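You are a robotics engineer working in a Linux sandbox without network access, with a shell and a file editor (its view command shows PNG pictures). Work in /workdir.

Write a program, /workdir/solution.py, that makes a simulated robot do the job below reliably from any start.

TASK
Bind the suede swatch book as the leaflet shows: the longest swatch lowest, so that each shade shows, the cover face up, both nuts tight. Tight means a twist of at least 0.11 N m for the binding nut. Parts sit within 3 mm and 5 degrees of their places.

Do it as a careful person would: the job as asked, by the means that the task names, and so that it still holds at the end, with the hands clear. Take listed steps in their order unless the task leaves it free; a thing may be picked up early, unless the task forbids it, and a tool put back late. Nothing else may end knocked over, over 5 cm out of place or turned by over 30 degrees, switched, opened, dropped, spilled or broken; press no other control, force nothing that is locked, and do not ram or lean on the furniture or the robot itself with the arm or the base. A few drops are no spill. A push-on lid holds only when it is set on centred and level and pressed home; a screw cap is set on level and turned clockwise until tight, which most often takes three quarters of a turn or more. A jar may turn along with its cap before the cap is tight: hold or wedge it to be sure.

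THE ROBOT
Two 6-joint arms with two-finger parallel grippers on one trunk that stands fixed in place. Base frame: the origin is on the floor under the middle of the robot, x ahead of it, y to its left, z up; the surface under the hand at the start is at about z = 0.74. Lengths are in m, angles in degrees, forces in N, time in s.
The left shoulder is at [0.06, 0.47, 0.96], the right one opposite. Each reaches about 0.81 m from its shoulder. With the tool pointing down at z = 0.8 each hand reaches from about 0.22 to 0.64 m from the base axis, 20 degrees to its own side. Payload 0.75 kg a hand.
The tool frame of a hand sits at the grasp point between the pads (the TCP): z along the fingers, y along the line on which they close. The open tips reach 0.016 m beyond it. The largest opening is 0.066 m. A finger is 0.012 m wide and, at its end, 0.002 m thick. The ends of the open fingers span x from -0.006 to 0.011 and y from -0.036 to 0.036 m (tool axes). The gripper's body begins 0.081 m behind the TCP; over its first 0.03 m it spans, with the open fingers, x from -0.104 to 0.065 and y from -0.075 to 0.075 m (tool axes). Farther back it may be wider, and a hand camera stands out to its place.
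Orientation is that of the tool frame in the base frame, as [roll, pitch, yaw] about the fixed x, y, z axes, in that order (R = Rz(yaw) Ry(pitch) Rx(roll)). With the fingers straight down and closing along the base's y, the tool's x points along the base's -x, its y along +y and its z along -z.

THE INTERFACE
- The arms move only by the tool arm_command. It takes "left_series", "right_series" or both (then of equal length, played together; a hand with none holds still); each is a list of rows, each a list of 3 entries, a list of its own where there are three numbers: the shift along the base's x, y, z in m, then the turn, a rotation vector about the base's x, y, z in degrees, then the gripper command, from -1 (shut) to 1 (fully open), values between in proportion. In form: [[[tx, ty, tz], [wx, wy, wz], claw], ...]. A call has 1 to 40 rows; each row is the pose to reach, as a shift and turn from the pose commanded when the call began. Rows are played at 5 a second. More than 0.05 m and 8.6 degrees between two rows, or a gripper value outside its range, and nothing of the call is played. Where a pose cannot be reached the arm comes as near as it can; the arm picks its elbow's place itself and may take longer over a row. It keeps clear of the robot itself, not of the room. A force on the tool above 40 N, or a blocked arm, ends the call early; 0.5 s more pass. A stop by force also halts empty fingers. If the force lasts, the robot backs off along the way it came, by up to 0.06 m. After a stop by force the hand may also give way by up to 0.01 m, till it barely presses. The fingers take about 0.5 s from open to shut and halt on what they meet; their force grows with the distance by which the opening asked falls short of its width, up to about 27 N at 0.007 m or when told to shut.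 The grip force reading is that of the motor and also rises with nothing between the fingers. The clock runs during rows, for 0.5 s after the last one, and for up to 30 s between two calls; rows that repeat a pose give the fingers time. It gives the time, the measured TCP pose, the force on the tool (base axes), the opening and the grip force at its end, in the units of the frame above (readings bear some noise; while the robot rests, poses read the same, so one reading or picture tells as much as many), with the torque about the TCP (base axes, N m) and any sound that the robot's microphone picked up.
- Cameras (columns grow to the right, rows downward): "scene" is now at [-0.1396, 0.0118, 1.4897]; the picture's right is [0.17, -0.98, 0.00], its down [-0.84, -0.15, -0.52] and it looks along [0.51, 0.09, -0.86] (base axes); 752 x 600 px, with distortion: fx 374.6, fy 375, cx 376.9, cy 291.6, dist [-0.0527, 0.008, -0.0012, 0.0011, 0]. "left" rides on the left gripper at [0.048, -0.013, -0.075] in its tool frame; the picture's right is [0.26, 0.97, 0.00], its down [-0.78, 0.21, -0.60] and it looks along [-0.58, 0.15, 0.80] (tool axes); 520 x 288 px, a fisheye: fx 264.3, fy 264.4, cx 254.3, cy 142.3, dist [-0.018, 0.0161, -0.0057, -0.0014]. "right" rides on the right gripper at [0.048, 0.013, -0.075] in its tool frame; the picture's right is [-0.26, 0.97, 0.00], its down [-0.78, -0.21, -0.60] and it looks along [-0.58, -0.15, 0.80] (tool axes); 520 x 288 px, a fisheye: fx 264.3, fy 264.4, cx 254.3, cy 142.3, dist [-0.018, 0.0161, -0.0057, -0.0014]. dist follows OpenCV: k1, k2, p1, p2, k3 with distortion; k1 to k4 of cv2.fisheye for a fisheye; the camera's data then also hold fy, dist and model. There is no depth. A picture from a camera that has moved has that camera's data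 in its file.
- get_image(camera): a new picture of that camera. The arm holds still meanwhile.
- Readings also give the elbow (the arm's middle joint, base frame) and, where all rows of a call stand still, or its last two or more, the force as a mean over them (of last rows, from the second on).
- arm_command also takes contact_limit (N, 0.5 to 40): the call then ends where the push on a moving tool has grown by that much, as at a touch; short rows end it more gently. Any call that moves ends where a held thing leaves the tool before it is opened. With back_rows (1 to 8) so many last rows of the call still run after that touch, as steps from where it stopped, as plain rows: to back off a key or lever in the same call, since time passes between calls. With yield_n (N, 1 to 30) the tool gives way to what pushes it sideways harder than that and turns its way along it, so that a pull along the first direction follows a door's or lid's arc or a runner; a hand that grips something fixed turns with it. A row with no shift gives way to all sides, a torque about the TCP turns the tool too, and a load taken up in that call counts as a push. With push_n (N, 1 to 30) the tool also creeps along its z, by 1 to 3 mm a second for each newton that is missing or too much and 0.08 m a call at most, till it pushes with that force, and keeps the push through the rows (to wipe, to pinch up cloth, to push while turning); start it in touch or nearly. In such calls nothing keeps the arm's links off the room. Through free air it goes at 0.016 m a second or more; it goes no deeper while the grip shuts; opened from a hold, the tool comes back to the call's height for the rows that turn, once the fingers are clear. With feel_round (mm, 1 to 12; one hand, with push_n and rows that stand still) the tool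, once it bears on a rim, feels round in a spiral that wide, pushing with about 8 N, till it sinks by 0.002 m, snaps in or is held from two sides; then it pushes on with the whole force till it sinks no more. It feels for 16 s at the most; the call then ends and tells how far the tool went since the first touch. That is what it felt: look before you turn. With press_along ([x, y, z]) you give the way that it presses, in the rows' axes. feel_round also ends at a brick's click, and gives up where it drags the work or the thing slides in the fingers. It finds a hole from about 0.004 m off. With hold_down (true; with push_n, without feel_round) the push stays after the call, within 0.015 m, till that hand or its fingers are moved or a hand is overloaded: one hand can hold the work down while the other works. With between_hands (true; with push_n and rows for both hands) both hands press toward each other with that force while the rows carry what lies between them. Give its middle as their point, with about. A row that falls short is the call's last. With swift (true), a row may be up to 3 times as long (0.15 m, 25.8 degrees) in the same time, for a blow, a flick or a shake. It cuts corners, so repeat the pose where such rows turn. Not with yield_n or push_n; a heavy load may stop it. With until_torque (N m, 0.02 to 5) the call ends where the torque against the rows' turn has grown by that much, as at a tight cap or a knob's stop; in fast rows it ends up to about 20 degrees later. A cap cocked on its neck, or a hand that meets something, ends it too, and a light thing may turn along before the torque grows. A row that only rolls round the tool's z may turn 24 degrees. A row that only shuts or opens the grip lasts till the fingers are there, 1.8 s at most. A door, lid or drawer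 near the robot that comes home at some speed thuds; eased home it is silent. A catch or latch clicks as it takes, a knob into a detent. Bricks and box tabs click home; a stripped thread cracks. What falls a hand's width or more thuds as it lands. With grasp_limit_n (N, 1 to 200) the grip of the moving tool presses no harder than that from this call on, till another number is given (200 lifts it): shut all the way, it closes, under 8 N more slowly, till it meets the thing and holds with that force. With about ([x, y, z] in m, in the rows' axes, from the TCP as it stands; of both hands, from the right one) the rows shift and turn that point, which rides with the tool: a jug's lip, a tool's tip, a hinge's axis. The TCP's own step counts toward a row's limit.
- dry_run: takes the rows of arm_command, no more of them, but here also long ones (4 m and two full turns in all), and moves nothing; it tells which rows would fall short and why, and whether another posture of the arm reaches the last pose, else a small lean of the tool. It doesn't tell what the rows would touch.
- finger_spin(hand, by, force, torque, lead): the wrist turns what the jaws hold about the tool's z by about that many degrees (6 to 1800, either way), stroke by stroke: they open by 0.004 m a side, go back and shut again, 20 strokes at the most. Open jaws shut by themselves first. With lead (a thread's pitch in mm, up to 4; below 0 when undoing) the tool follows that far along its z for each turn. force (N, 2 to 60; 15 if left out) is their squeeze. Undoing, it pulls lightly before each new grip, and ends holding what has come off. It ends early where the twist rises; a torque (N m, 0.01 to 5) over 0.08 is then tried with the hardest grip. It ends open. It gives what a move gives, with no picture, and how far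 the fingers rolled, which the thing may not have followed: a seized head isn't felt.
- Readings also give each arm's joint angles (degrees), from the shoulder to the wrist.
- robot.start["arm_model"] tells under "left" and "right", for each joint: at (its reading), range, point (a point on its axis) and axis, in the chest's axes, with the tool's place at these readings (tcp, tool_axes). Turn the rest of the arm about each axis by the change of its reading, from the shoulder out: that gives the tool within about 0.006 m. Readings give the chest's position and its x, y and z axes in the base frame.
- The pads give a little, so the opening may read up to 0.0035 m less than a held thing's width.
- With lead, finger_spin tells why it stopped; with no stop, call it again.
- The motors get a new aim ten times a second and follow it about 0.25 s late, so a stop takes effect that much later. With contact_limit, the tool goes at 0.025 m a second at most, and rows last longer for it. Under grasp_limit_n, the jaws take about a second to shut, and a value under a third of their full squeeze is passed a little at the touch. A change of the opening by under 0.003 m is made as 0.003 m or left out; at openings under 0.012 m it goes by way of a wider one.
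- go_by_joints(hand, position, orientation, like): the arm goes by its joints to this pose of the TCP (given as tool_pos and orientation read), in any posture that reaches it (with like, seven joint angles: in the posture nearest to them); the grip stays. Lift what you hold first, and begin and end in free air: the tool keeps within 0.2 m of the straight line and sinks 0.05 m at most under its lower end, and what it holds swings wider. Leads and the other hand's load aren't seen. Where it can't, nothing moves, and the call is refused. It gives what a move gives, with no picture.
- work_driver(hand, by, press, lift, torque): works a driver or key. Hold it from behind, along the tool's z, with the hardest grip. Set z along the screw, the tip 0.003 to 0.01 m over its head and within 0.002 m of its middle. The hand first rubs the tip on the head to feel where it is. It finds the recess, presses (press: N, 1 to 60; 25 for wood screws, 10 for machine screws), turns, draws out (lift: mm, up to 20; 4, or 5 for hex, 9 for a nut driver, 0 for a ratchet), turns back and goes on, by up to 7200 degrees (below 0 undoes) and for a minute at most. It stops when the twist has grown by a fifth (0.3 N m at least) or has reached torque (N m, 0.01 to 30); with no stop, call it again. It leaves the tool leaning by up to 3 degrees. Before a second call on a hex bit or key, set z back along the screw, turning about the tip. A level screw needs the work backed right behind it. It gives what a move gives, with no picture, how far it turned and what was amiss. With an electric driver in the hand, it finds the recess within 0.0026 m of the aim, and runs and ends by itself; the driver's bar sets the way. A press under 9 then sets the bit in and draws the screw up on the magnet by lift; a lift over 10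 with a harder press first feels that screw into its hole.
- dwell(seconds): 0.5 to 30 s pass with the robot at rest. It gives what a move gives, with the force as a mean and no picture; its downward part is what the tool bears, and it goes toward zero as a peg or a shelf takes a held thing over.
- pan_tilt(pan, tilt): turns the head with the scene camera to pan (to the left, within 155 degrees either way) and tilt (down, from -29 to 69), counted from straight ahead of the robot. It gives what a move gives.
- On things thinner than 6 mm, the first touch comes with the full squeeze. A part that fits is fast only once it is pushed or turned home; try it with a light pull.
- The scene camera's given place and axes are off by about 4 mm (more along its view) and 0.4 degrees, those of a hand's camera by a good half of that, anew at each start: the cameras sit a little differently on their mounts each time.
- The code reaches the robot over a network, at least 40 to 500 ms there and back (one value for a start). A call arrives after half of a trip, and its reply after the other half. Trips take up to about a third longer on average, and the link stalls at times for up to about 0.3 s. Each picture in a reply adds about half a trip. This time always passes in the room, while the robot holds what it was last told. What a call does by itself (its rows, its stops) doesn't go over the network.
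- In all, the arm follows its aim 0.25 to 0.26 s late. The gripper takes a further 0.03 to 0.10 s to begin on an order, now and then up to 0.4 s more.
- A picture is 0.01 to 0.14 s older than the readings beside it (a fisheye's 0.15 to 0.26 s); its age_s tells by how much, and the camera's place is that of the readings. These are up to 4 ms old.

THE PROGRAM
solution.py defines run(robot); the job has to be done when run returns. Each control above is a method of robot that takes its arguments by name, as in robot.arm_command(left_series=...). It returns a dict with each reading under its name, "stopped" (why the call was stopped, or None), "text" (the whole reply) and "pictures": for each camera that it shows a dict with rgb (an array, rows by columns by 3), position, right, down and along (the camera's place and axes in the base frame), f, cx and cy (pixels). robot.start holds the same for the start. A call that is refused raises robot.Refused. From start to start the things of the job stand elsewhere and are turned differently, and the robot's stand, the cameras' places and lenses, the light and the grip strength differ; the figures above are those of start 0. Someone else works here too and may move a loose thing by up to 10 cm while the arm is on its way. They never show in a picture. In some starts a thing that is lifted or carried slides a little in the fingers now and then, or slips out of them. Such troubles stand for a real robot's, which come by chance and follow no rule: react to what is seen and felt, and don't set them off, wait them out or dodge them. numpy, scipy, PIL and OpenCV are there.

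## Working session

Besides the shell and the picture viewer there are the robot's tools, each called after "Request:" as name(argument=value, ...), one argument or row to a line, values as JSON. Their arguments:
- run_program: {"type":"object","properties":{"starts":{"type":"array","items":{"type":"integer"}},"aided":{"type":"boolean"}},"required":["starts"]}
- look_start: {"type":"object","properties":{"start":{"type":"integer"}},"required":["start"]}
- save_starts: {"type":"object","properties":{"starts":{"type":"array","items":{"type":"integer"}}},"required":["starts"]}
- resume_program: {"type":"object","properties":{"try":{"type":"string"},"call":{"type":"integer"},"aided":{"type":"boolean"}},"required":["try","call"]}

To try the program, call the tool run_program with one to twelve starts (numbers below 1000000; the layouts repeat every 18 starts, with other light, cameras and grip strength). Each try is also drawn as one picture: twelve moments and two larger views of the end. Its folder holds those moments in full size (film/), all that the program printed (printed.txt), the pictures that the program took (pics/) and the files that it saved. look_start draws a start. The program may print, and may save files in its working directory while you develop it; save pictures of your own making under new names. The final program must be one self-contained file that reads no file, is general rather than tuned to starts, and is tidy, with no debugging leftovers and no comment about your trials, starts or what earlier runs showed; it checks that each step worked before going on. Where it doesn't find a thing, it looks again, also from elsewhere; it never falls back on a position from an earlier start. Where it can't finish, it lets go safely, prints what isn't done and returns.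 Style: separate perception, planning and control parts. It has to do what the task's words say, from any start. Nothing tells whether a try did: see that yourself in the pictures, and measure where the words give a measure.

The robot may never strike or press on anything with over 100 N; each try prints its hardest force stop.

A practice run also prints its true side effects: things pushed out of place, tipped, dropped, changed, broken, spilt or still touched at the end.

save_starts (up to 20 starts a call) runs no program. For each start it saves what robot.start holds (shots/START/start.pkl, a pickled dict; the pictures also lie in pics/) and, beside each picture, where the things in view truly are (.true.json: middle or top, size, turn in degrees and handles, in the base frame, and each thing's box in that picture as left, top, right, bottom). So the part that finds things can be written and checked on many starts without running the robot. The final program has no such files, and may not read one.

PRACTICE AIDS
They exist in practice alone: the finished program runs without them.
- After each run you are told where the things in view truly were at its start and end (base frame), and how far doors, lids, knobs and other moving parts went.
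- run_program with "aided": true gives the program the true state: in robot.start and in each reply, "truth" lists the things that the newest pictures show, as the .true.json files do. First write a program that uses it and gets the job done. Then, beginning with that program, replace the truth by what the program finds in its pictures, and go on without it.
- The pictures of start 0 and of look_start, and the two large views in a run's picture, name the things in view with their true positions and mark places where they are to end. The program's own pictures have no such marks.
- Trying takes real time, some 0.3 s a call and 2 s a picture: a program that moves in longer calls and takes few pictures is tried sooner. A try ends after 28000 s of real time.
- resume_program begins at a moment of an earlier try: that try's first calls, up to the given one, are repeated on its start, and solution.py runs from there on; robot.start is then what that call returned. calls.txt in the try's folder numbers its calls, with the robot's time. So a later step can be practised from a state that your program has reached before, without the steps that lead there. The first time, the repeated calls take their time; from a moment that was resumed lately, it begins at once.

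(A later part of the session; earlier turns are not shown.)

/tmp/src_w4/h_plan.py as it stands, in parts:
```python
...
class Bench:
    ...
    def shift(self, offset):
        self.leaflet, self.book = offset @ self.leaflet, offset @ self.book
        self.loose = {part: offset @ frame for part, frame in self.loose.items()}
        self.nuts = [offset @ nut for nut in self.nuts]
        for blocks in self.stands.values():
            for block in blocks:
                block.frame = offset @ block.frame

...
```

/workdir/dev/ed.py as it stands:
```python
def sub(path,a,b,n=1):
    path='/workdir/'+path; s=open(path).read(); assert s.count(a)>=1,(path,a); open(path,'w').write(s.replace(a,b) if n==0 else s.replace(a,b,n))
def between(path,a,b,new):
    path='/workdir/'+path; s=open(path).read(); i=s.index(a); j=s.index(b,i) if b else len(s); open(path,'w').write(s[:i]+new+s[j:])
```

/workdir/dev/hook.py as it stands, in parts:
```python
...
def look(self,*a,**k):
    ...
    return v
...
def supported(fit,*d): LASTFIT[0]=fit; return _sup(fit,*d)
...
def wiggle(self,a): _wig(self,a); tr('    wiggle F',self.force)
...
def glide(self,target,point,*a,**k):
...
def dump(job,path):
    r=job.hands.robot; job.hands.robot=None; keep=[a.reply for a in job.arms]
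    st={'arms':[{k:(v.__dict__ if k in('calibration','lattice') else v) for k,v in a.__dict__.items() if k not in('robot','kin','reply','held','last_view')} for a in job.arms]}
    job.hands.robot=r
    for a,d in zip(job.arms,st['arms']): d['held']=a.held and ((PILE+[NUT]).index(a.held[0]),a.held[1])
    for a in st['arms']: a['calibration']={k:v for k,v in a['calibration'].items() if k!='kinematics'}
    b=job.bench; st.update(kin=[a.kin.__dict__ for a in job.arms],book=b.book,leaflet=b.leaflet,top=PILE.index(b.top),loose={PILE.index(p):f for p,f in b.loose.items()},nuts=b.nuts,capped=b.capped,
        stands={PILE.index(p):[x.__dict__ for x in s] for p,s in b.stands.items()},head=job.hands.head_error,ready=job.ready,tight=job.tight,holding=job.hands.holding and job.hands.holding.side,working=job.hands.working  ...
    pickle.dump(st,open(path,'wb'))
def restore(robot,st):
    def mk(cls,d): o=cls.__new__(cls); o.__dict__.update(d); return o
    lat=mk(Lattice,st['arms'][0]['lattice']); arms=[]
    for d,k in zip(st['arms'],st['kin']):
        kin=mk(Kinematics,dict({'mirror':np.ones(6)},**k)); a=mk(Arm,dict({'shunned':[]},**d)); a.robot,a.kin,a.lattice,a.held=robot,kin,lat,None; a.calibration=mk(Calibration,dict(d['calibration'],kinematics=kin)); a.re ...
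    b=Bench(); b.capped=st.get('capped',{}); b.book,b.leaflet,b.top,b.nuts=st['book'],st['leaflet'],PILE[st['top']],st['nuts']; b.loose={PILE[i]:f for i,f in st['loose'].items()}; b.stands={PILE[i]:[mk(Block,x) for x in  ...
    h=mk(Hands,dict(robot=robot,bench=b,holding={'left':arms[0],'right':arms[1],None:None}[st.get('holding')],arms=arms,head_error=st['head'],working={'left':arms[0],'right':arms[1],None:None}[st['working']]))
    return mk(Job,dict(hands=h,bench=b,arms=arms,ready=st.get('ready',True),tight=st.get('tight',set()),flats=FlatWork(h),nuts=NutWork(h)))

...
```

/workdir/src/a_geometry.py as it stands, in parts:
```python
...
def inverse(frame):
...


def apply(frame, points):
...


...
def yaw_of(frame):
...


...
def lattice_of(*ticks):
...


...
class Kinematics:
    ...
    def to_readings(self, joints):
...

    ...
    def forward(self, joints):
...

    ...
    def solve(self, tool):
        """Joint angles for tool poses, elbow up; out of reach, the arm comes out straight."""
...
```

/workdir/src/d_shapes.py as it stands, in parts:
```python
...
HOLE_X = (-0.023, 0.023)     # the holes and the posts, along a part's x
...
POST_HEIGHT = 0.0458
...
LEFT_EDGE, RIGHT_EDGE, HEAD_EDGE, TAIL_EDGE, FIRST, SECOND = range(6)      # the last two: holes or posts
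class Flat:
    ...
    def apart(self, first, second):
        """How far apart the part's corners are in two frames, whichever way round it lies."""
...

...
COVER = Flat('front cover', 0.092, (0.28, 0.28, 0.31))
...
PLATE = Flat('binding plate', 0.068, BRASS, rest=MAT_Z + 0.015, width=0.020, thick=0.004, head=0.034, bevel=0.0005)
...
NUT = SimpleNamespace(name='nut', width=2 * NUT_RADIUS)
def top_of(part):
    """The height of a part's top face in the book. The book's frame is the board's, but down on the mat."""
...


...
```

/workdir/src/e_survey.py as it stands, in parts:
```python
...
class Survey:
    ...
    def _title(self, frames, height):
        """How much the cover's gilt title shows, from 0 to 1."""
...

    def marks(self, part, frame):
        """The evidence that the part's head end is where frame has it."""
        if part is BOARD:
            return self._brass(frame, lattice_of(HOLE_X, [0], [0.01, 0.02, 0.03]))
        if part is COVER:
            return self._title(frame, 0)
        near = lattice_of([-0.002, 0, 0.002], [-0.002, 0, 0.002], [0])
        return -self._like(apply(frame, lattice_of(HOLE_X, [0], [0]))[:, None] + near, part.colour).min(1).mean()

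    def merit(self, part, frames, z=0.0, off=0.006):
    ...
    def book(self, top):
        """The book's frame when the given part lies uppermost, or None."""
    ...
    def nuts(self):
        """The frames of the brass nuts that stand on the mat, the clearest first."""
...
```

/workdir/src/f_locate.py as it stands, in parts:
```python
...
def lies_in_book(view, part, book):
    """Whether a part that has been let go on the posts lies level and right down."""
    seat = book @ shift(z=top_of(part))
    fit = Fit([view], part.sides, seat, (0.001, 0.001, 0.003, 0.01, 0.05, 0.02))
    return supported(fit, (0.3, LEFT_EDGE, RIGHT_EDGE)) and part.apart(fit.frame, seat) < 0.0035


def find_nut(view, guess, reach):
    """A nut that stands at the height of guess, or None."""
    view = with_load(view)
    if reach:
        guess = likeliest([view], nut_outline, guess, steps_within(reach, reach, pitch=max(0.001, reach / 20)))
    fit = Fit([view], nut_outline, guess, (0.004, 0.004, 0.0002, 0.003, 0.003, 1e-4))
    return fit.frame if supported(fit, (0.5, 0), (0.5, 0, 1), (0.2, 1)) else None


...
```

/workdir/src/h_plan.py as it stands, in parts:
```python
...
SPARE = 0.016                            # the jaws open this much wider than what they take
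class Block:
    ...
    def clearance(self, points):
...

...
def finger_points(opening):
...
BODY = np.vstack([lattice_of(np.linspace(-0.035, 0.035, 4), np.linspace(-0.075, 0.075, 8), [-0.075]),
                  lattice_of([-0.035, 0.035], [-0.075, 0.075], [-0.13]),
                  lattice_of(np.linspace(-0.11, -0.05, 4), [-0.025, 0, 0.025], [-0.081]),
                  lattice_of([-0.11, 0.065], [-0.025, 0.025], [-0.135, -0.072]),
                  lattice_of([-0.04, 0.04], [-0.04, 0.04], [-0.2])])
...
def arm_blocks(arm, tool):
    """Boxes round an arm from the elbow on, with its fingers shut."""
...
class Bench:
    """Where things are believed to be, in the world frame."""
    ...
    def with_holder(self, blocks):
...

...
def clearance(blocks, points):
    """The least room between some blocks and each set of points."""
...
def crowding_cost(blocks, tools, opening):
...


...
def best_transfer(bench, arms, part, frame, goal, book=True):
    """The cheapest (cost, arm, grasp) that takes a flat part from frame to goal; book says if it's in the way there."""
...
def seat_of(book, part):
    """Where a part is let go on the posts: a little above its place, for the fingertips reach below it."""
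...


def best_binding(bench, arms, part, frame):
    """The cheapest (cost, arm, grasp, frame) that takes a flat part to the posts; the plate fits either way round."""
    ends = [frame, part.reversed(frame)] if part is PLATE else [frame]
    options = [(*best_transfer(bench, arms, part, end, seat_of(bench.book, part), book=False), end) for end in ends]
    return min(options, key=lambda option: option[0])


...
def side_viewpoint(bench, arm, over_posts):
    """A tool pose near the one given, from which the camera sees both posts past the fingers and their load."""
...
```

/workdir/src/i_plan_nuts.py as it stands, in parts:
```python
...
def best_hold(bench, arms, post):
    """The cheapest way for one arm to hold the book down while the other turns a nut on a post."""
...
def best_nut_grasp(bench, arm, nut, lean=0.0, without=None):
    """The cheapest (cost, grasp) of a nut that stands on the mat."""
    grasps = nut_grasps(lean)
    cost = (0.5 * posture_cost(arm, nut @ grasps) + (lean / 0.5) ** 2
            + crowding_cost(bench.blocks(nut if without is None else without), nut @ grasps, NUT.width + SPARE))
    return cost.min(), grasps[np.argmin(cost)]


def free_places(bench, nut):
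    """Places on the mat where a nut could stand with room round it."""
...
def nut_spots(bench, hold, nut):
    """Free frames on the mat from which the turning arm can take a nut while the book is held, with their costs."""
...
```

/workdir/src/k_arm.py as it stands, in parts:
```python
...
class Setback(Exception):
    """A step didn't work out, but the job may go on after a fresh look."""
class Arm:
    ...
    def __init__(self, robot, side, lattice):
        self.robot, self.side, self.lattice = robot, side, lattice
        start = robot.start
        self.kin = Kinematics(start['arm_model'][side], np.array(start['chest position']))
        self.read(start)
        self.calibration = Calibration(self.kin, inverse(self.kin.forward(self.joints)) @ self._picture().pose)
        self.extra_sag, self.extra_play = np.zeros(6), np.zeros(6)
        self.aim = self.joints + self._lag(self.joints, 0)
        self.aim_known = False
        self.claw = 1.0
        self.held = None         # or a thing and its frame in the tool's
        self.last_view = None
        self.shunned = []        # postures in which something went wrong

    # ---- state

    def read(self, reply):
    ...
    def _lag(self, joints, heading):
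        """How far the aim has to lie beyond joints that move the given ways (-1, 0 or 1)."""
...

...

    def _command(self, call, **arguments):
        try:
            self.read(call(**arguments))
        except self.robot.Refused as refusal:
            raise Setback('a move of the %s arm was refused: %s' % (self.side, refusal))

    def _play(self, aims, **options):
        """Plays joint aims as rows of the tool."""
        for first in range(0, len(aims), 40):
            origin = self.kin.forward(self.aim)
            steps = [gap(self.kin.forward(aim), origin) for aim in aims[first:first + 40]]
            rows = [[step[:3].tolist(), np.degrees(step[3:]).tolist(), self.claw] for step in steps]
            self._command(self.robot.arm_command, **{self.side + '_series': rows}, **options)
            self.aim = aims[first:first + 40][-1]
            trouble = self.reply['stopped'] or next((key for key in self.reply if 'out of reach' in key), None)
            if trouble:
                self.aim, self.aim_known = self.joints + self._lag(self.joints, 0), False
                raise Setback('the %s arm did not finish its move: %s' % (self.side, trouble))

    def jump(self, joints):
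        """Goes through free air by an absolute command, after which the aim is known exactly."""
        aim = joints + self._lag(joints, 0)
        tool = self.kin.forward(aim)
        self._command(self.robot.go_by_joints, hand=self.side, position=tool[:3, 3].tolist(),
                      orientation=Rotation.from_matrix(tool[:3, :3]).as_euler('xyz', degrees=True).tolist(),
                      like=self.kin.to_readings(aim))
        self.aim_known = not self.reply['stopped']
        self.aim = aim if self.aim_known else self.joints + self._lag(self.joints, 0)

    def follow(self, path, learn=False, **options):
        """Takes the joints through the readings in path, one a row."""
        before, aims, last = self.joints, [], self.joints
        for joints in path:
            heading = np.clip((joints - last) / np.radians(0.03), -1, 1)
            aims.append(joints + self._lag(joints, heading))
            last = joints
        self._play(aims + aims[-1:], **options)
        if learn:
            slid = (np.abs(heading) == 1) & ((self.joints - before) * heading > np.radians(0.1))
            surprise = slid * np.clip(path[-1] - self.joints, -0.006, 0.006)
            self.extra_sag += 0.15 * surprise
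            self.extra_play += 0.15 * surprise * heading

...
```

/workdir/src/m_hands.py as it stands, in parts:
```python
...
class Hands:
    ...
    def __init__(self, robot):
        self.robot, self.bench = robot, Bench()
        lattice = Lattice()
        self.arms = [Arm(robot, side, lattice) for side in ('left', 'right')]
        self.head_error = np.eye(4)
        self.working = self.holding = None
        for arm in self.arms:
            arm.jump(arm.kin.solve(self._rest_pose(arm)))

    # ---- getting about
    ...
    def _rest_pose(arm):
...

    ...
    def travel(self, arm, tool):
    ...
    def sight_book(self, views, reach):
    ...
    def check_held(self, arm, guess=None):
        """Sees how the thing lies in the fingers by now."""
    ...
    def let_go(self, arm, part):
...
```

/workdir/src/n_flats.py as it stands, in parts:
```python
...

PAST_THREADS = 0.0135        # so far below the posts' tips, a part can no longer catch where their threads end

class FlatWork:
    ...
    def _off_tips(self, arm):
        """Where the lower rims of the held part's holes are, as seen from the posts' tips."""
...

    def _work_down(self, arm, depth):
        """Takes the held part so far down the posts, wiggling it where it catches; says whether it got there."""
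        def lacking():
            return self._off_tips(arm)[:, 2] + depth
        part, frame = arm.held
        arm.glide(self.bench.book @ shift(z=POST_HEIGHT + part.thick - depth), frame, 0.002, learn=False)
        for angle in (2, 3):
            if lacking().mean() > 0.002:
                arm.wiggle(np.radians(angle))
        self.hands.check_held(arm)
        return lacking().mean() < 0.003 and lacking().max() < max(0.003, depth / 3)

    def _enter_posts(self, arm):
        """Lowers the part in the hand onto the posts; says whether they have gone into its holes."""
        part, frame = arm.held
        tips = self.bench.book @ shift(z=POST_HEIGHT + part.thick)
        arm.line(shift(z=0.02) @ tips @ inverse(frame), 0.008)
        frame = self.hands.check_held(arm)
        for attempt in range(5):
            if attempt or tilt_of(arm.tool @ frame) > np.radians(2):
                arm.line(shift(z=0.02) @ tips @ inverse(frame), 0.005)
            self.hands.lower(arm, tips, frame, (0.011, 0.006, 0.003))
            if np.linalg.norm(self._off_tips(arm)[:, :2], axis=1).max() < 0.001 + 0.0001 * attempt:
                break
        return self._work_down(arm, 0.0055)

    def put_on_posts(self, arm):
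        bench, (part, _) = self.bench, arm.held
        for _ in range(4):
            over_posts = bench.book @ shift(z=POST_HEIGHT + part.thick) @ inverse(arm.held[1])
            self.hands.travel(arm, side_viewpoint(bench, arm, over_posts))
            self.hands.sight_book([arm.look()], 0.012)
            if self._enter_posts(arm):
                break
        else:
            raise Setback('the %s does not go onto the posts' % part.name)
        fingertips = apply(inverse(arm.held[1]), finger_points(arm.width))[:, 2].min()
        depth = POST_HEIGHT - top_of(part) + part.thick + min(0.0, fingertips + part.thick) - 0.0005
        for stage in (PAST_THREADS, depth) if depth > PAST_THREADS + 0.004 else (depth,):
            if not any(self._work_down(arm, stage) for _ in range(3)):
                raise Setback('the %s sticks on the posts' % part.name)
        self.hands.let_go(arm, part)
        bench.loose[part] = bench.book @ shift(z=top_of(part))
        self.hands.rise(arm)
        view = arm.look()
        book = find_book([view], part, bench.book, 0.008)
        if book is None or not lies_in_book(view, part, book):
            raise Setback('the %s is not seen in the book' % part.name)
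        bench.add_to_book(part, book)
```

View /tmp/a.png

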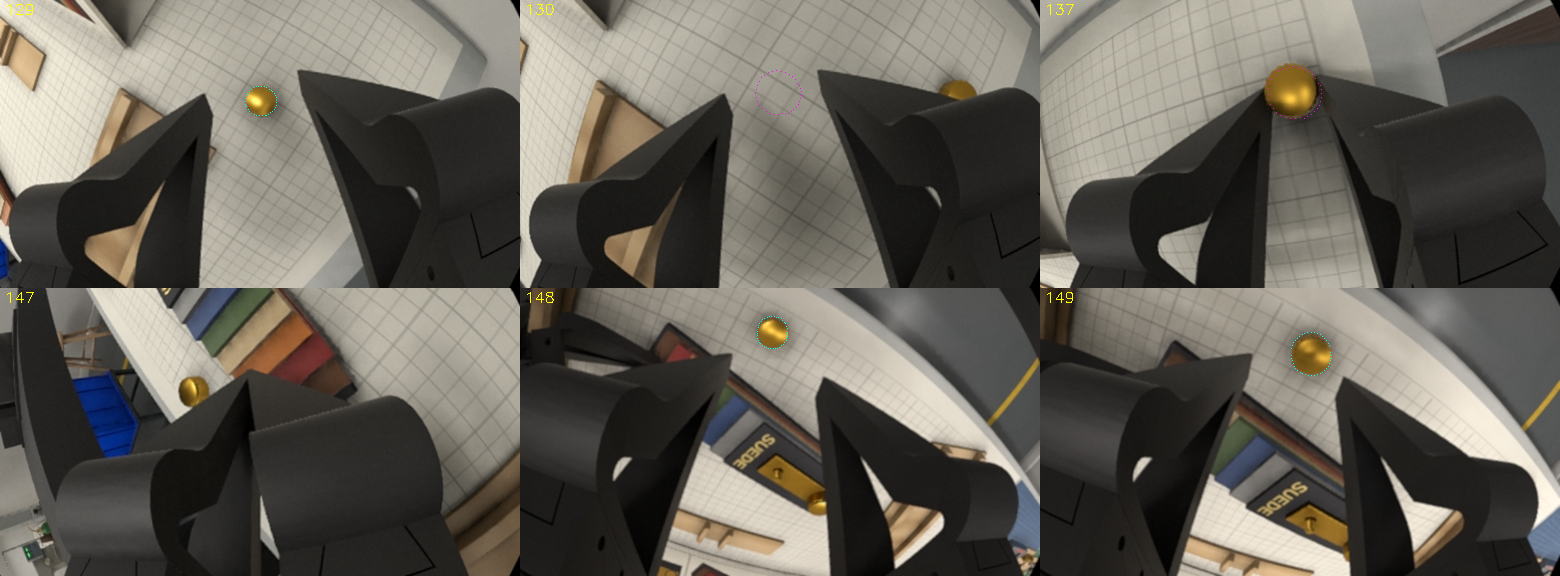

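View /workdir/runs/049_start2/film/10_1224s.png

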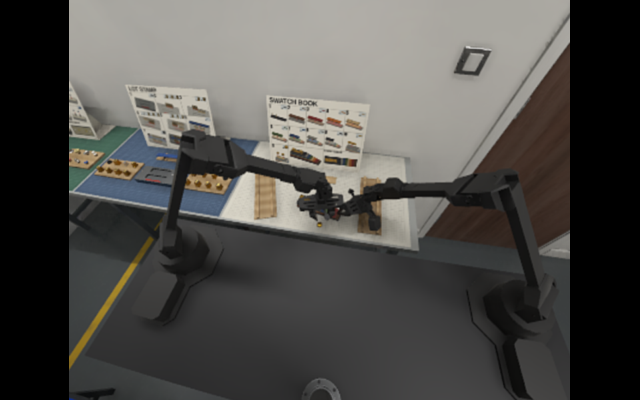

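```bash
cd /workdir && cat dev/lib.py | head -40; cat > dev/t50.py <<'E'
from lib import *
exec(open('/workdir/dev/hook.py').read().split('def restore')[1].split('JOB=')[0].join(['def restore','']))
st=pickle.load(open('/workdir/runs/049_start2/af1229.pkl','rb')); job=restore(None,st); b=job.bench; L,R=job.arms
hold=best_hold(b,job.arms,1); print(hold.cost,hold.turner.side,np.degrees([hold.first,hold.last]))
np.set_printoptions(precision=3,suppress=True)
print('book',b.book[:3,3],np.degrees(yaw_of(b.book)),'nuts',[n[:3,3] for n in b.nuts])
for a in job.arms: print(a.side,a.tool,np.degrees(a.joints),a.width)
held=b.with_holder(hold.blocks)
c,g=best_nut_grasp(held,L,b.nuts[0]); print(c); T=b.nuts[0]@g; print(T)
pts=apply(T,BODY)
for bl in arm_blocks(R,b.book@hold.pose): cl=bl.clearance(pts); print('%.3f'%cl.min(),BODY[cl.argmin()],apply(inverse(bl.frame),pts[cl.argmin()]))
pts=apply(L.tool,BODY)
for bl in arm_blocks(R,R.tool): cl=bl.clearance(pts); print('%.3f'%cl.min(),BODY[cl.argmin()],apply(inverse(bl.frame),pts[cl.argmin()]))
print([(round(c,1),s[:2,3]) for c,s in nut_spots(b,hold,b.nuts[0])[:8]])
E
cd dev && python3 t50.py
```

```text
import glob,pickle,sys,json
for f in sorted(glob.glob('/workdir/src/[a-y]_*.py')): exec(compile(open(f).read(),f,'exec'))
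np.set_printoptions(precision=2,suppress=True,linewidth=220,sign=' ',floatmode='fixed')
rp=lambda r,s: pose(Rotation.from_euler('xyz',r[s+'_orientation'],degrees=True).as_matrix(),r[s+'_tool_pos'])
def mkview(d):
    v=View.__new__(View); v.__dict__.update(d); v.smooth=cv2.GaussianBlur(v.rgb.astype(np.float32),(0,0),0.6); return v
def views(path):
    return [(mkview(e[2]),)+tuple(e[3:])+(e[1],) for e in pickle.load(open(path,'rb')) if e[0]=='view']
def sheet(ims,cols,path='/tmp/a.png',labels=None):
    ims=[np.ascontiguousarray(i[:,:,::-1]) for i in ims]
    for k,i in enumerate(ims): cv2.putText(i,str(labels[k] if labels is not None else k),(4,14),0,0.5,(0,255,255),1)
    ims+=[ims[0]*0]*(-len(ims)%cols)
    cv2.imwrite(path,np.vstack([np.hstack(ims[i:i+cols]) for i in range(0,len(ims),cols)]))
def ortho(v,frame,half,res=0.0001):
    "resample the picture on the xy plane of frame"
    xs=np.arange(-half[0],half[0],res); ys=np.arange(half[1],-half[1],-res)
    X,Y=np.meshgrid(xs,ys); px=v.pixels(apply(frame,np.stack([X,Y,0*X],-1).reshape(-1,3))).reshape(X.shape+(2,)).astype(np.float32)
    return cv2.remap(v.rgb,px,None,cv2.INTER_CUBIC)
def crop(v,u,vv,h=30,z=7):
    return cv2.resize(cv2.getRectSubPix(v.rgb,(2*h,2*h),(float(u),float(vv))),None,fx=z,fy=z,interpolation=cv2.INTER_CUBIC)
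def draw(v,outline,frame,z=2,im=None,col=(0,255,255),box=None):
    box=box or (0,0,v.rgb.shape[1],v.rgb.shape[0])
    if im is None: im=cv2.resize(v.rgb[box[1]:box[3],box[0]:box[2]],None,fx=z,fy=z,interpolation=cv2.INTER_CUBIC)
    for q in v.pixels(apply(frame,outline(apply(inverse(frame),v.pose[:3,3]))[:,:3])): cv2.circle(im,(int((q[0]-box[0]+.5)*z),int((q[1]-box[1]+.5)*z)),0 if z<3 else 1,col,-1)
    return im
def show(F): return np.array([*(F[:3,3]*1000),*np.degrees(turn_of(F[:3,:3]@about(2,-yaw_of(F))))[:2],np.degrees(yaw_of(F))])
def tframe(t,part):
    yaw=np.radians(t['yaw']); return flat_pose(*t['centre'][:2],part.rest+part.thick,yaw)@shift(-(part.head+part.tail)/2)
def plot(panels,w=1400,h=110,path='/tmp/a.png'):
    "panels: list of (label,[series...]); all series of a panel share a scale"
    out=[]
    for label,ss in panels:
        im=np.full((h,w,3),255,np.uint8); lo=min(np.nanmin(s) for s in ss); hi=max(np.nanmax(s) for s in ss)+1e-9
        for s,c in zip(ss,((0,0,0),(0,0,255),(255,0,0),(0,150,0))):
            p=np.stack([np.linspace(5,w-5,len(s)),h-5-(np.asarray(s)-lo)/(hi-lo)*(h-10)],1).astype(np.int32); cv2.polylines(im,[p],False,c,1,cv2.LINE_AA)
        cv2.putText(im,'%s [%.2f %.2f]'%(label,lo,hi),(4,12),0,0.45,(0,90,0),1); im[-1]=160; out.append(im)
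    cv2.imwrite(path,np.vstack(out))
5.293912580223043 left [145.17 -14.78]
book [ 0.375  0.152  0.740] -103.60092179730442 nuts [array([ 0.295,  0.085,  0.740])]
left [[-0.968 -0.252  0.016  0.306]
 [-0.253  0.967 -0.039  0.073]
 [-0.006 -0.042 -0.999  0.791]
 [ 0.000  0.000  0.000  1.000]] [ 57.059  33.911  94.066   0.593  50.993  73.427] 0.035
right [[ 0.676  0.735 -0.050  0.345]
 [ 0.590 -0.499  0.635  0.017]
 [ 0.441 -0.459 -0.771  0.763]
 [ 0.000  0.000  0.000  1.000]] [  49.130   45.677   88.321   66.305   32.107 -129.603] 0.0
0.7002380667969533
[[-0.259 -0.966  0.000  0.295]
 [-0.966  0.259  0.000  0.087]
 [ 0.000  0.000 -1.000  0.758]
 [ 0.000  0.000  0.000  1.000]]
0.023 [ 0.035 -0.054 -0.075] [ 0.036 -0.048 -0.039]
0.028 [ 0.035 -0.075 -0.075] [ 0.047 -0.031 -0.044]
0.017 [ 0.065 -0.025 -0.135] [ 0.024 -0.092 -0.096]
0.050 [ 0.035 -0.075 -0.130] [ 0.071 -0.058 -0.085]
0.084 [ 0.040 -0.040 -0.200] [-0.098  0.119  0.337]
0.026 [-0.012 -0.075 -0.075] [ 0.034 -0.051 -0.088]
0.012 [-0.035 -0.075 -0.075] [ 0.053 -0.037 -0.085]
-0.010 [ 0.012 -0.075 -0.075] [ 0.015 -0.065 -0.090]
0.038 [-0.035 -0.075 -0.130] [ 0.078 -0.064 -0.126]
0.065 [-0.035 -0.075 -0.130] [-0.073  0.078  0.365]
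[(np.float64(0.0), array([ 0.460,  0.205])), (np.float64(0.0), array([ 0.475,  0.190])), (np.float64(0.0), array([ 0.520,  0.295])), (np.float64(0.0), array([ 0.430,  0.220])), (np.float64(0.0), array([ 0.445,  0.205])), (np.float64(0.0), array([ 0.505,  0.295])), (np.float64(0.0), array([ 0.460,  0.190])), (np.float64(0.0), array([ 0.415,  0.220]))]
```

```bash
cd /workdir && sed -n '447,846p' runs/049_start4/trace.txt | grep -v "glide\|roll -3 \|find_nut v" | cut -c1-120 | awk '/roll [0-9]/{next} {print}' | sed -n '1,400p' | awk 'BEGIN{ORS=""} /roll -(5|10) /{print " ["$4" "$6" "$(NF-2)$(NF-1)$NF"]"; next} {print "\n"$0}' | cut -c1-900
```

```text
===== _fasten0 t=1045.6
hold_book
take left t=1054 stretch 0.342
start_on_post
  find_book v148 binding plate [-0.8 -0.6  0.0  0.0  0.0  0.0] 0.87 0.86 0.91 0.71 0.56 0.63
_enter_post
 -> _enter_post True
    roll -301 to -152 Tz 0.08 Fz 4 w 18.8 g24 [71, 110]
tighten
  find_book v151 binding plate [-1.6 -1.8  0.0  0.0  0.0  0.6] 0.66 0.57 0.60 0.64 nan 0.47
  find_nut_on_post v151  [  0.3  -0.0  -3.1   0.0   0.0 108.6] 0.69 0.70 nan nan nan nan
  left 5.0 off post [-0.1 -0.3] holder [-1.5 -5.5 -2.0]
    roll -300 to -152 Tz 0.06 Fz 2 w 18.5 g23 [72, 173]
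  find_book v153 binding plate [-0.0 -0.4  0.0  0.0  0.0  0.2] 0.67 0.57 0.71 0.68 nan 0.44
  find_nut_on_post v153  [  0.3  -0.0  -3.8   0.0   0.0 108.4] 0.67 0.66 nan nan nan nan
  left 4.3 off post [-0.1 -0.3] holder [-1.6 -5.5 -2.0]
    roll -300 to -152 Tz 0.15 Fz 2 w 17.8 g23 [71, -130]
  find_book v155 binding plate [ 0.0  0.6  0.0  0.0  0.0 -0.4] 0.76 0.69 0.55 0.75 nan 0.49
  find_nut_on_post v155  [  0.1  -0.5  -4.7   0.0   0.0 108.8] 0.67 0.70 nan nan nan nan
  left 3.4 off post [-0.5  0.0] holder [-1.3 -5.6 -2.1]
    roll -300 to -152 Tz 0.03 Fz -1 w 18.5 g23 [71, -72]
  find_book v157 binding plate [ 0.0  0.0  0.0  0.0  0.0 -0.1] 0.75 0.68 0.53 0.75 nan 0.55
  find_nut_on_post v157  [  0.2  -0.5  -5.4   0.0   0.0 108.8] 0.69 0.64 nan nan nan nan
  left 2.7 off post [-0.5 -0.1] holder [-1.2 -5.7 -2.1]
    roll -300 to -152 Tz 0.09 Fz -0 w 18.8 g23 [72, -10]
  find_book v159 binding plate [-0.0 -1.0  0.0  0.0  0.0  0.4] 0.72 0.66 0.55 0.71 nan 0.66
  find_nut_on_post v159  [  0.2  -0.5  -6.4   0.0   0.0 108.4] 0.63 0.60 nan nan nan nan
  left 1.7 off post [-0.5  0.0] holder [-1.2 -5.9 -2.1]
    roll -300 to -152 Tz 0.10 Fz 0 w 17.8 g24 [72, 50]
  find_book v161 binding plate [-0.1 -1.8  0.0  0.0  0.0  0.8] 0.71 0.65 0.57 0.72 nan 0.53
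  find_nut_on_post v161  [  0.1  -0.5  -7.2   0.0   0.0 107.6] 0.67 0.50 nan nan nan nan
  left 0.9 off post [-0.5 -0.0] holder [-1.1 -6.0 -2.1]
_wrench [130 0.10 g30[73,40]] [125 0.14 g29[73,35]] [120 0.06 g30[73,30]] [110 0.07 g30[73,19]] [100 0.09 g30[73,10]] [89 0.06 g30[73,-1]] [80 0.05 g30[73,-10]] [70 0.11 g30[73,-20]] [65 0.13 g30[73,-25]] [60 0.06 g30[73,-30]] [50 0.15 g30[73,-40]] [45 0.11 g30[73,-45]] [40 0.11 g30[73,-50]] [35 0.14 g30[73,-55]] [30 0.10 g30[73,-60]] [24 0.07 g30[73,-65]] [14 0.06 g30[73,-75]] [4 0.05 g29[73,-85]] [-5 0.13 g30[73,-94]] [-10 0.12 g30[73,-99]] [-16 0.05 g30[73,-104]] [-26 0.05 g30[72,-114]] [-35 0.12 g30[73,-123]] [-41 0.10 g30[73,-129]] [-45 0.05 g30[73,-133]] [-56 0.07 g30[73,-144]] [-66 0.01 g30[73,-153]] [-76 0.02 g30[73,-163]] [-86 0.06 g30[73,-173]] [-96 0.06 g31[73,177]] [-106 0.08 g30[73,167]] [-115 0.10 g30[73,157]] [-121 0.11 g30[73,152]] [-126 0.10 g30[73,147]] [-130 0.15 g30[73,142]] [-135 0.15 g29[73,137]] [-140 0.13 g30[73,132]] [-145 0.07 g30[73,127]] [-150 0.09 g30[73,122]
 -> _wrench 0.10999999999999999
  find_book v163 binding plate [ 0.1 -0.8  0.0  0.0  0.0  0.5] 0.79 0.73 0.67 0.72 nan 0.41
  find_nut_on_post v163  [  0.3  -0.5  -8.0   0.0   0.0 107.1] 0.67 0.53 nan nan nan nan
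  left 0.1 off post [-0.5 -0.2] holder [-1.4 -5.8 -2.1]
_wrench [130 0.13 g30[73,107]] [125 0.11 g30[73,102]] [119 0.17 g30[73,97]] [115 0.12 g30[73,92]] [110 0.11 g30[73,87]] [105 0.13 g30[73,82]] [100 0.23 g30[73,77]] [95 0.12 g30[73,72]] [90 0.21 g30[73,67]] [85 0.13 g30[73,62]] [80 0.17 g30[73,57]] [75 0.19 g30[73,52]] [70 0.13 g30[73,47]] [66 0.17 g30[73,42]] [60 0.20 g30[73,37]] [55 0.16 g30[72,32]] [50 0.22 g30[72,27]] [45 0.22 g30[72,23]] [40 0.20 g30[72,17]] [35 0.23 g30[72,13]] [30 0.18 g31[72,8]]
 -> _wrench 0.16999999999999998
    roll -61 to -32 Tz 0.07 Fz -3 w 34.7 g0 [72, 8]
  find_book v165 binding plate [-0.1  1.1  0.0  0.0  0.0 -1.0] 0.56 0.56 0.49 0.84 nan 0.50
  find_nut_on_post v165  [  0.2  -0.3  -8.2   0.0   0.0 108.0] 0.69 0.52 nan nan nan nan
  left -0.1 off post [-0.3 -0.1] holder [-0.8 -5.9 -2.1]
_wrench [131 0.09 g30[72,7]] [121 0.29 g30[72,5]] [116 0.27 g30[72,0]]
 -> _wrench 0.23
    roll -149 to -32 Tz 0.05 Fz -4 w 34.7 g0 [72, 1]
  find_book v167 binding plate [-0.3  0.7  0.0  0.0  0.0 -0.1] 0.53 0.61 0.76 0.73 nan 0.34
  find_nut_on_post v167  [  0.3  -0.2  -8.3   0.0   0.0 108.2] 0.68 0.61 nan nan nan nan
  left -0.2 off post [-0.3 -0.2] holder [-1.3 -6.1 -2.1]
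===== _fasten1 t=1428.6
hold_book
take left t=1419 stretch 0.342
start_on_post
  find_book v172 binding plate [-0.2 -0.3  0.0  0.0  0.0  0.2] 0.53 0.58 0.80 0.85 nan 0.32
_enter_post
 -> _enter_post False
  find_book v174 binding plate [-0.1 -4.2  0.0  0.0  0.0  1.8] 0.54 0.61 0.81 0.80 nan 0.28
_enter_post
 -> _enter_post True
    roll -170 to -16 Tz 0.12 Fz 4 w 17.8 g23 [77, -45, 5]
tighten
  find_book v177 binding plate [-1.7 -6.7  0.0  0.0  0.0  2.9] 0.57 0.63 0.42 0.81 nan nan
  find_nut_on_post v177  [  0.5  -0.5  -2.6   0.0   0.0 103.3] 0.70 0.68 nan nan nan nan
  left 5.5 off post [-0.6 -0.4] holder [-0.4 -5.0 -1.8]
    roll -169 to -16 Tz 0.10 Fz 9 w 17.8 g24 [74, 145, 3]
    roll -0 to -16 Tz 0.04 Fz -4 w 35.0 g0 [74, 145, 3]
  find_book v179 binding plate [ 0.5  6.5  0.0  0.0  0.0 -2.3] 0.65 0.54 0.70 0.76 nan nan
  find_nut_on_post v179  [  0.5  -0.4  -3.2   0.0   0.0 105.6] 0.74 0.53 nan nan nan nan
  left 4.9 off post [-0.6 -0.4] holder [-0.9 -5.4 -2.0]
    roll -171 to -16 Tz 0.06 Fz 6 w 18.5 g23 [73, -31, 2]
    roll -0 to -16 Tz -0.11 Fz -3 w 35.6 g0 [73, -31, 2]
  find_book v181 binding plate [ 0.1  3.0  0.0  0.0  0.0 -1.3] 0.58 0.55 0.65 0.75 nan nan
  find_nut_on_post v181  [  0.6  -0.5  -3.5   0.0   0.0 106.9] 0.72 0.69 nan nan nan nan
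  left 4.6 off post [-0.6 -0.4] holder [-1.0 -5.4 -2.1]
    roll -170 to -16 Tz 0.08 Fz 7 w 19.1 g23 [73, 159, 2]
  find_book v183 binding plate [-0.1  0.3  0.0  0.0  0.0 -0.1] 0.59 0.60 0.64 0.78 nan nan
  find_nut_on_post v183  [  0.5  -0.5  -3.9   0.0   0.0 107.0] 0.75 0.60 nan nan nan nan
  left 4.2 off post [-0.6 -0.3] holder [-1.1 -5.4 -2.1]
    roll -170 to -16 Tz 0.07 Fz 4 w 18.2 g22 [73, -3, 2]
  find_book v185 binding plate [-0.1 -0.7  0.0  0.0  0.0  0.2] 0.61 0.52 0.68 0.72 nan nan
  find_nut_on_post v185  [  0.4  -0.3  -4.4   0.0   0.0 106.8] 0.78 0.64 nan nan nan nan
  left 3.7 off post [-0.4 -0.3] holder [-1.1 -5.5 -2.1]
    roll -170 to -16 Tz 0.12 Fz 2 w 18.2 g24 [72, -173, 1]
  find_book v187 binding plate [ 0.1  3.3  0.0  0.0  0.0 -1.4] 0.61 0.52 0.70 0.79 nan nan
  find_nut_on_post v187  [  0.4  -0.3  -4.8   0.0   0.0 108.2] 0.79 0.45 nan nan nan nan
  left 3.3 off post [-0.4 -0.3] holder [-1.3 -5.5 -2.1]
    roll -170 to -16 Tz 0.04 Fz 0 w 18.8 g23 [71, 15, 0]
  find_book v189 binding plate [-0.0  2.6  0.0  0.0  0.0 -1.1] 0.61 0.54 0.68 0.75 nan nan
  find_nut_on_post v189  [  0.5  -0.3  -5.4   0.0   0.0 109.3] 0.78 0.62 nan nan nan nan
  left 2.7 off post [-0.4 -0.3] holder [-1.6 -5.4 -2.1]
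    roll -170 to -16 Tz 0.11 Fz 3 w 18.2 g22 [68, -148, -2]
    roll -2 to -16 Tz 0.09 Fz -3 w 35.0 g0 [68, -148, -3]
  find_book v191 binding plate [ 0.2  6.1  0.0  0.0  0.0 -2.5] 0.62 0.57 0.66 0.73 nan nan
  find_nut_on_post v191  [  0.4  -0.1  -5.9   0.0   0.0 111.8] 0.77 0.53 nan nan nan nan
  left 2.2 off post [-0.3 -0.4] holder [-1.9 -5.3 -2.1]
    roll -170 to -16 Tz 0.04 Fz 2 w 17.8 g24 [67, 43, -4]
  find_book v193 binding plate [-0.0  3.3  0.0  0.0  0.0 -1.4] 0.64 0.55 0.67 0.68 nan nan
  find_nut_on_post v193  [  0.5  -0.3  -6.3   0.0   0.0 113.1] 0.76 0.56 nan nan nan nan
  left 1.8 off post [-0.5 -0.3] holder [-2.2 -5.2 -2.1]
    roll -170 to -16 Tz 0.12 Fz -0 w 18.2 g24 [66, -129, -4]
    roll -1 to -16 Tz 0.05 Fz -3 w 35.0 g0 [66, -129, -5]
  find_book v195 binding plate [-0.1  1.8  0.0  0.0  0.0 -0.9] 0.64 0.55 0.64 0.62 nan nan
  find_nut_on_post v195  [  0.5  -0.3  -6.8   0.0   0.0 114.0] 0.76 0.57 nan nan nan nan
  left 1.3 off post [-0.4 -0.3] holder [-2.4 -5.1 -2.1]
    roll -170 to -16 Tz 0.14 Fz 1 w 18.8 g23 [65, 61, -6]
    roll -1 to -16 Tz 0.06 Fz -3 w 35.6 g0 [65, 59, -6]
  find_book v197 binding plate [ 0.1  3.2  0.0  0.0  0.0 -1.4] 0.67 0.59 0.61 0.66 nan nan
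  find_nut_on_post v197  [  0.4  -0.2  -7.3   0.0   0.0 115.4] 0.77 0.46 nan nan nan nan
  left 0.8 off post [-0.3 -0.3] holder [-2.6 -5.0 -2.1]
_wrench [136 0.13 [65,49,-6]] [126 0.10 [65,39,-6]] [117 0.16 [65,29,-6]] [111 0.13 [65,24,-6]] [102 0.11 [64,14,-6]] [92 0.11 [65,4,-6]] [82 0.09 [64,-5,-6]] [72 0.14 [64,-15,-6]] [67 0.13 [64,-20,-6]] [57 0.11 [64,-30,-6]] [47 0.10 [64,-40,-7]] [37 0.14 [64,-49,-6]] [31 0.08 [64,-55,-7]] [22 0.10 [64,-64,-7]] [12 0.09 [64,-73,-7]] [2 0.06 [64,-83,-7]] [-8 0.12 [64,-93,-7]] [-18 0.10 [64,-103,-7]]
 -> _wrench 0.065
  find_book v199 binding plate [-0.0  2.0  0.0  0.0  0.0 -1.1] 0.64 0.59 0.59 0.64 nan nan
  find_nut_on_post v199  [  0.5  -0.1  -7.8   0.0   0.0 116.4] 0.72 0.54 nan nan nan nan
  left 0.3 off post [-0.3 -0.4] holder [-2.7 -5.0 -2.1]
_wrench [136 0.13 [64,-113,-7]] [126 0.14 [64,-123,-7]] [121 0.14 [63,-129,-7]] [117 0.10 [64,-133,-7]] [106 0.09 [63,-144,-7]] [96 0.12 [63,-154,-7]] [86 0.14 [63,-164,-7]] [81 0.08 [63,-169,-7]] [71 0.11 [63,-180,-7]] [62 0.08 [63,170,-8]] [51 0.07 [63,160,-8]] [42 0.08 [63,150,-8]] [32 0.11 [63,140,-8]] [22 0.10 [63,130,-8]] [12 0.10 [63,120,-8]] [1 0.10 [63,110,-8]] [-9 0.04 [62,100,-8]] [-19 0.08 [62,90,-8]]
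 -> _wrench 0.06000000000000001
  find_book v201 binding plate [ 0.1  3.0  0.0  0.0  0.0 -1.4] 0.68 0.61 0.57 0.68 nan nan
  find_nut_on_post v201  [  0.4  -0.1  -8.2   0.0   0.0 117.8] 0.79 0.65 nan nan nan nan
  left -0.1 off post [-0.3 -0.3] holder [-3.0 -5.0 -2.1]
_wrench [137 0.18 [62,80,-8]] [132 0.19 [62,75,-8]] [127 0.17 [62,70,-8]] [122 0.21 [62,65,-8]] [117 0.22 [62,60,-8]] [112 0.24 [62,55,-8]] [107 0.32 [62,50,-8]]
 -> _wrench 0.19
    roll -122 to -16 Tz 0.13 Fz -3 w 34.7 g0 [62, 50, -8]
  find_book v203 binding plate [-0.0 -0.0  0.0  0.0  0.0 -0.3] 0.66 0.58 0.56 0.63 nan nan
  find_nut_on_post v203  [  0.4  -0.0  -8.2   0.0   0.0 118.1] 0.75 0.59 nan nan nan nan
  left -0.1 off post [-0.2 -0.4] holder [-2.8 -5.1 -2.2]
===== _stand_down t=1934.0
```

```bash
cd /workdir/dev && python3 - <<'E'
from ed import *
# aims after a stop
sub('src/k_arm.py',"""        self.shunned = []        # postures in which something went wrong
""","""        self.shunned = []        # postures in which something went wrong
        self.partner = None      # the other arm
""")
sub('src/k_arm.py',"""    def _play(self, aims, **options):""","""    def _lose_aims(self):
        \"\"\"A move that is cut short leaves both arms aiming at about where they are.\"\"\"
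        for arm in (self, self.partner):
            arm.read(self.reply)
            arm.aim, arm.aim_known = arm.joints + arm._lag(arm.joints, 0), False

    def _play(self, aims, **options):""")
sub('src/k_arm.py',"""                self.aim, self.aim_known = self.joints + self._lag(self.joints, 0), False
                raise""","""                self._lose_aims()
                raise""")
between('src/k_arm.py',"    def jump(self, joints):","    def follow(",'''    def jump(self, joints):
        """Goes through free air by an absolute command, after which the aim is known exactly; if the robot will."""
        aim = joints + self._lag(joints, 0)
        tool = self.kin.forward(aim)
        orientation = Rotation.from_matrix(tool[:3, :3]).as_euler('xyz', degrees=True)
        try:
            self.read(self.robot.go_by_joints(hand=self.side, position=tool[:3, 3].tolist(),
                                              orientation=orientation.tolist(), like=self.kin.to_readings(aim)))
        except self.robot.Refused:
            return
        self.aim, self.aim_known = aim, True
        if self.reply['stopped']:
            self._lose_aims()

''')
between('src/k_arm.py',"    def _command(self, call, **arguments):","    def _lose_aims","")
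sub('src/k_arm.py',"""            self._command(self.robot.arm_command, **{self.side + '_series': rows}, **options)
""","""            try:
                self.read(self.robot.arm_command(**{self.side + '_series': rows}, **options))
            except self.robot.Refused as refusal:
                raise Setback('a move of the %s arm was refused: %s' % (self.side, refusal))
""")
sub('src/m_hands.py',"""        for arm in self.arms:
            arm.jump(arm.kin.solve(self._rest_pose(arm)))
""","""        for arm, partner in (self.arms, self.arms[::-1]):
            arm.partner = partner
        for arm in self.arms:
            arm.jump(arm.kin.solve(self._rest_pose(arm)))
""")
# the way down to a nut
sub('src/i_plan_nuts.py',"""    return cost.min(), grasps[np.argmin(cost)]


def free_places""","""    if bench.holder:
        cost += np.max([crowding_cost(bench.holder, shift(z=height) @ nut @ grasps, NUT.width + SPARE)
                        for height in (0.02, 0.04, 0.06, 0.08)], 0) * 3
    return cost.min(), grasps[np.argmin(cost)]


def free_places""")
sub('src/f_locate.py',"supported(fit, (0.5, 0), (0.5, 0, 1), (0.2, 1))","supported(fit, (0.3, 0), (0.42, 0, 1), (0.2, 1))")
sub('src/f_locate.py',"""    return supported(fit, (0.3, LEFT_EDGE, RIGHT_EDGE)) and part.apart(fit.frame, seat) < 0.0035
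""","""    heights = apply(inverse(seat) @ fit.frame, lattice_of(HOLE_X, [0], [0]))[:, 2]
    return supported(fit, (0.3, LEFT_EDGE, RIGHT_EDGE)) and heights.max() < 0.004
""")
# plate
sub('src/e_survey.py',"""        if part is COVER:
            return self._title(frame, 0)
""","""        if part is COVER:
            return self._title(frame, 0)
        if part is PLATE:        # its ends are alike: the left one counts as its head
            return -frame[1, 0]
""")
sub('src/h_plan.py',"""    options = [(*best_transfer(bench, arms, part, end, seat_of(bench.book, part), book=False), end) for end in ends]
    return min(options, key=lambda option: option[0])
""","""    options = [(*best_transfer(bench, arms, part, end, seat_of(bench.book, part), book=False), end) for end in ends]
    return options[0] if options[0][0] < 10 else min(options, key=lambda option: option[0])
""")
# insertion
between('src/n_flats.py',"    def _work_down(","    def _enter_posts",'''    def _work_down(self, arm, depth, along=0.0):
        """Takes the held part so far down the posts, wiggling it where it catches; says whether it got there."""
        def lacking():
            return self._off_tips(arm)[:, 2] + depth
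        part, frame = arm.held
        arm.glide(self.bench.book @ shift(along, 0, POST_HEIGHT + part.thick - depth), frame, 0.002, learn=False)
        for angle in (2, 3):
            if lacking().mean() > 0.002:
                arm.wiggle(np.radians(angle))
        self.hands.check_held(arm)
        return lacking().mean() < 0.003 and lacking().max() < max(0.003, depth / 3)

''')
between('src/n_flats.py',"    def put_on_posts(","        self.hands.let_go(arm, part)\n        bench.loose",'''    def _slide_down(self, arm):
        """Takes a part that is on the posts as far down as the fingers can follow; says whether it got there."""
        part, frame = arm.held
        overhang = -min(0.0, apply(inverse(frame), finger_points(arm.width))[:, 2].min() + part.thick)
        depth = max(PAST_THREADS, POST_HEIGHT - top_of(part) + part.thick - overhang - 0.0005)
        stages = (PAST_THREADS, depth) if depth > PAST_THREADS + 0.004 else (depth,)
        return all(any(self._work_down(arm, stage, along) for along in (0, -0.0015, 0.0015)) for stage in stages)

    def put_on_posts(self, arm):
        bench, (part, _) = self.bench, arm.held
        for _ in range(4):
            over_posts = bench.book @ shift(z=POST_HEIGHT + part.thick) @ inverse(arm.held[1])
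            self.hands.travel(arm, side_viewpoint(bench, arm, over_posts))
            self.hands.sight_book([arm.look()], 0.012)
            if self._enter_posts(arm) and self._slide_down(arm):
                break
        else:
            raise Setback('the %s does not go onto the posts' % part.name)
''')
sub('src/n_flats.py',"PAST_THREADS = 0.0135 ","PAST_THREADS = 0.0125 ")
sub('dev/hook.py',"if k not in('robot','kin','reply','held','last_view')","if k not in('robot','kin','reply','held','last_view','partner')")
sub('dev/hook.py',"    b=Bench(); b.capped","    arms[0].partner,arms[1].partner=arms[::-1]\n    b=Bench(); b.capped")
E
cd /workdir; sed -n '/def _slide_down/,$p' src/n_flats.py; sed -n '/# ---- commands/,/def follow/p' src/k_arm.py; cat dev/x15.py | head -30; cat dev/mkr.sh; python3 dev/fv.py 049_start4 3 1 36 37 38 39 40 41
```

```text
    def _slide_down(self, arm):
        """Takes a part that is on the posts as far down as the fingers can follow; says whether it got there."""
        part, frame = arm.held
        overhang = -min(0.0, apply(inverse(frame), finger_points(arm.width))[:, 2].min() + part.thick)
        depth = max(PAST_THREADS, POST_HEIGHT - top_of(part) + part.thick - overhang - 0.0005)
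        stages = (PAST_THREADS, depth) if depth > PAST_THREADS + 0.004 else (depth,)
        return all(any(self._work_down(arm, stage, along) for along in (0, -0.0015, 0.0015)) for stage in stages)

    def put_on_posts(self, arm):
        bench, (part, _) = self.bench, arm.held
        for _ in range(4):
            over_posts = bench.book @ shift(z=POST_HEIGHT + part.thick) @ inverse(arm.held[1])
            self.hands.travel(arm, side_viewpoint(bench, arm, over_posts))
            self.hands.sight_book([arm.look()], 0.012)
            if self._enter_posts(arm) and self._slide_down(arm):
                break
        else:
            raise Setback('the %s does not go onto the posts' % part.name)
        self.hands.let_go(arm, part)
        bench.loose[part] = bench.book @ shift(z=top_of(part))
        self.hands.rise(arm)
        view = arm.look()
        book = find_book([view], part, bench.book, 0.008)
        if book is None or not lies_in_book(view, part, book):
            raise Setback('the %s is not seen in the book' % part.name)
        bench.add_to_book(part, book)
    # ---- commands

    def _lose_aims(self):
        """A move that is cut short leaves both arms aiming at about where they are."""
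        for arm in (self, self.partner):
            arm.read(self.reply)
            arm.aim, arm.aim_known = arm.joints + arm._lag(arm.joints, 0), False

    def _play(self, aims, **options):
        """Plays joint aims as rows of the tool."""
        for first in range(0, len(aims), 40):
            origin = self.kin.forward(self.aim)
            steps = [gap(self.kin.forward(aim), origin) for aim in aims[first:first + 40]]
            rows = [[step[:3].tolist(), np.degrees(step[3:]).tolist(), self.claw] for step in steps]
            try:
                self.read(self.robot.arm_command(**{self.side + '_series': rows}, **options))
            except self.robot.Refused as refusal:
                raise Setback('a move of the %s arm was refused: %s' % (self.side, refusal))
            self.aim = aims[first:first + 40][-1]
            trouble = self.reply['stopped'] or next((key for key in self.reply if 'out of reach' in key), None)
            if trouble:
                self._lose_aims()
                raise Setback('the %s arm did not finish its move: %s' % (self.side, trouble))

    def jump(self, joints):
        """Goes through free air by an absolute command, after which the aim is known exactly; if the robot will."""
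        aim = joints + self._lag(joints, 0)
        tool = self.kin.forward(aim)
        orientation = Rotation.from_matrix(tool[:3, :3]).as_euler('xyz', degrees=True)
        try:
            self.read(self.robot.go_by_joints(hand=self.side, position=tool[:3, 3].tolist(),
                                              orientation=orientation.tolist(), like=self.kin.to_readings(aim)))
        except self.robot.Refused:
            return
        self.aim, self.aim_known = aim, True
        if self.reply['stopped']:
            self._lose_aims()

    def follow(self, path, learn=False, **options):
def run(robot):
    job=restore(robot,STATE); b,H=job.bench,job.hands
    for a in job.arms: a.read(robot.start)
    job._start_afresh(); part=SWATCHES[1]
    cost,arm,grasp,frame=best_binding(b,job.arms,part,b.loose[part]); job.flats.take(arm,part,frame,grasp)
    holes=lattice_of(HOLE_X,[0],[-part.thick]); rng=np.random.default_rng(1)
    def offs(): return (apply(inverse(b.book)@arm.tool@arm.held[1],holes)-lattice_of(HOLE_X,[0],[POST_HEIGHT]))*1000
    def say(tag):
        t={x['name']:x for x in arm.reply['truth']}; o=offs(); r=t[part.name]
        return '%s(%.1f %.1f/%.1f z%.1f F%.0f T%d,%d)'%(tag,o[:,0].mean(),*o[:,1],o[:,2].max(),arm.force[2],r['centre'][2]*1000-787.5,r.get('tilt',0))
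    def wiggle(amp): arm._play([arm.aim+[0,0,0,0,0,np.radians(a)] for a in (amp,amp,-amp,-amp,amp,amp,-amp,-amp,0,0)])
    try:
      for k in range(22):
        over=b.book@shift(z=POST_HEIGHT+part.thick)@inverse(arm.held[1])
        H.travel(arm,side_viewpoint(b,arm,over)); old=b.book; H.sight_book([arm.look()],0.012); line=['moved %s'%show(inverse(old)@b.book)[[0,1,5]]]
        tips=b.book@shift(z=POST_HEIGHT+part.thick); arm.line(shift(z=0.02)@tips@inverse(arm.held[1]),0.008); frame=H.check_held(arm)
        if tilt_of(arm.tool@frame)>np.radians(2): arm.line(shift(z=0.02)@tips@inverse(frame),0.005)
        H.lower(arm,tips,frame,(0.011,0.006,0.003)); line.append(say('at'))
        for depth,ok in ((0.005,-2.5),(0.013,-9.5)):
            arm.glide(shift(z=-depth)@tips,frame,learn=False); line.append(say('go'))
            for amp in (2,3):
                if offs()[:,2].max()>ok: wiggle(amp); line.append(say('wig'))
            if offs()[:,2].max()>ok: break
        print(*line)
        arm.glide(shift(z=0.012)@tips,frame,0.002,learn=False)
    except Setback as e: print(e)
    save()
#!/bin/sh
# mkr.sh STATE.pkl xN.py
cd /workdir; (cat src/[a-y]_*.py dev/hook.py; echo "import base64; STATE=pickle.loads(base64.b64decode('$(base64 -w0 $1)'))"; cat $2) > solution.py
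```

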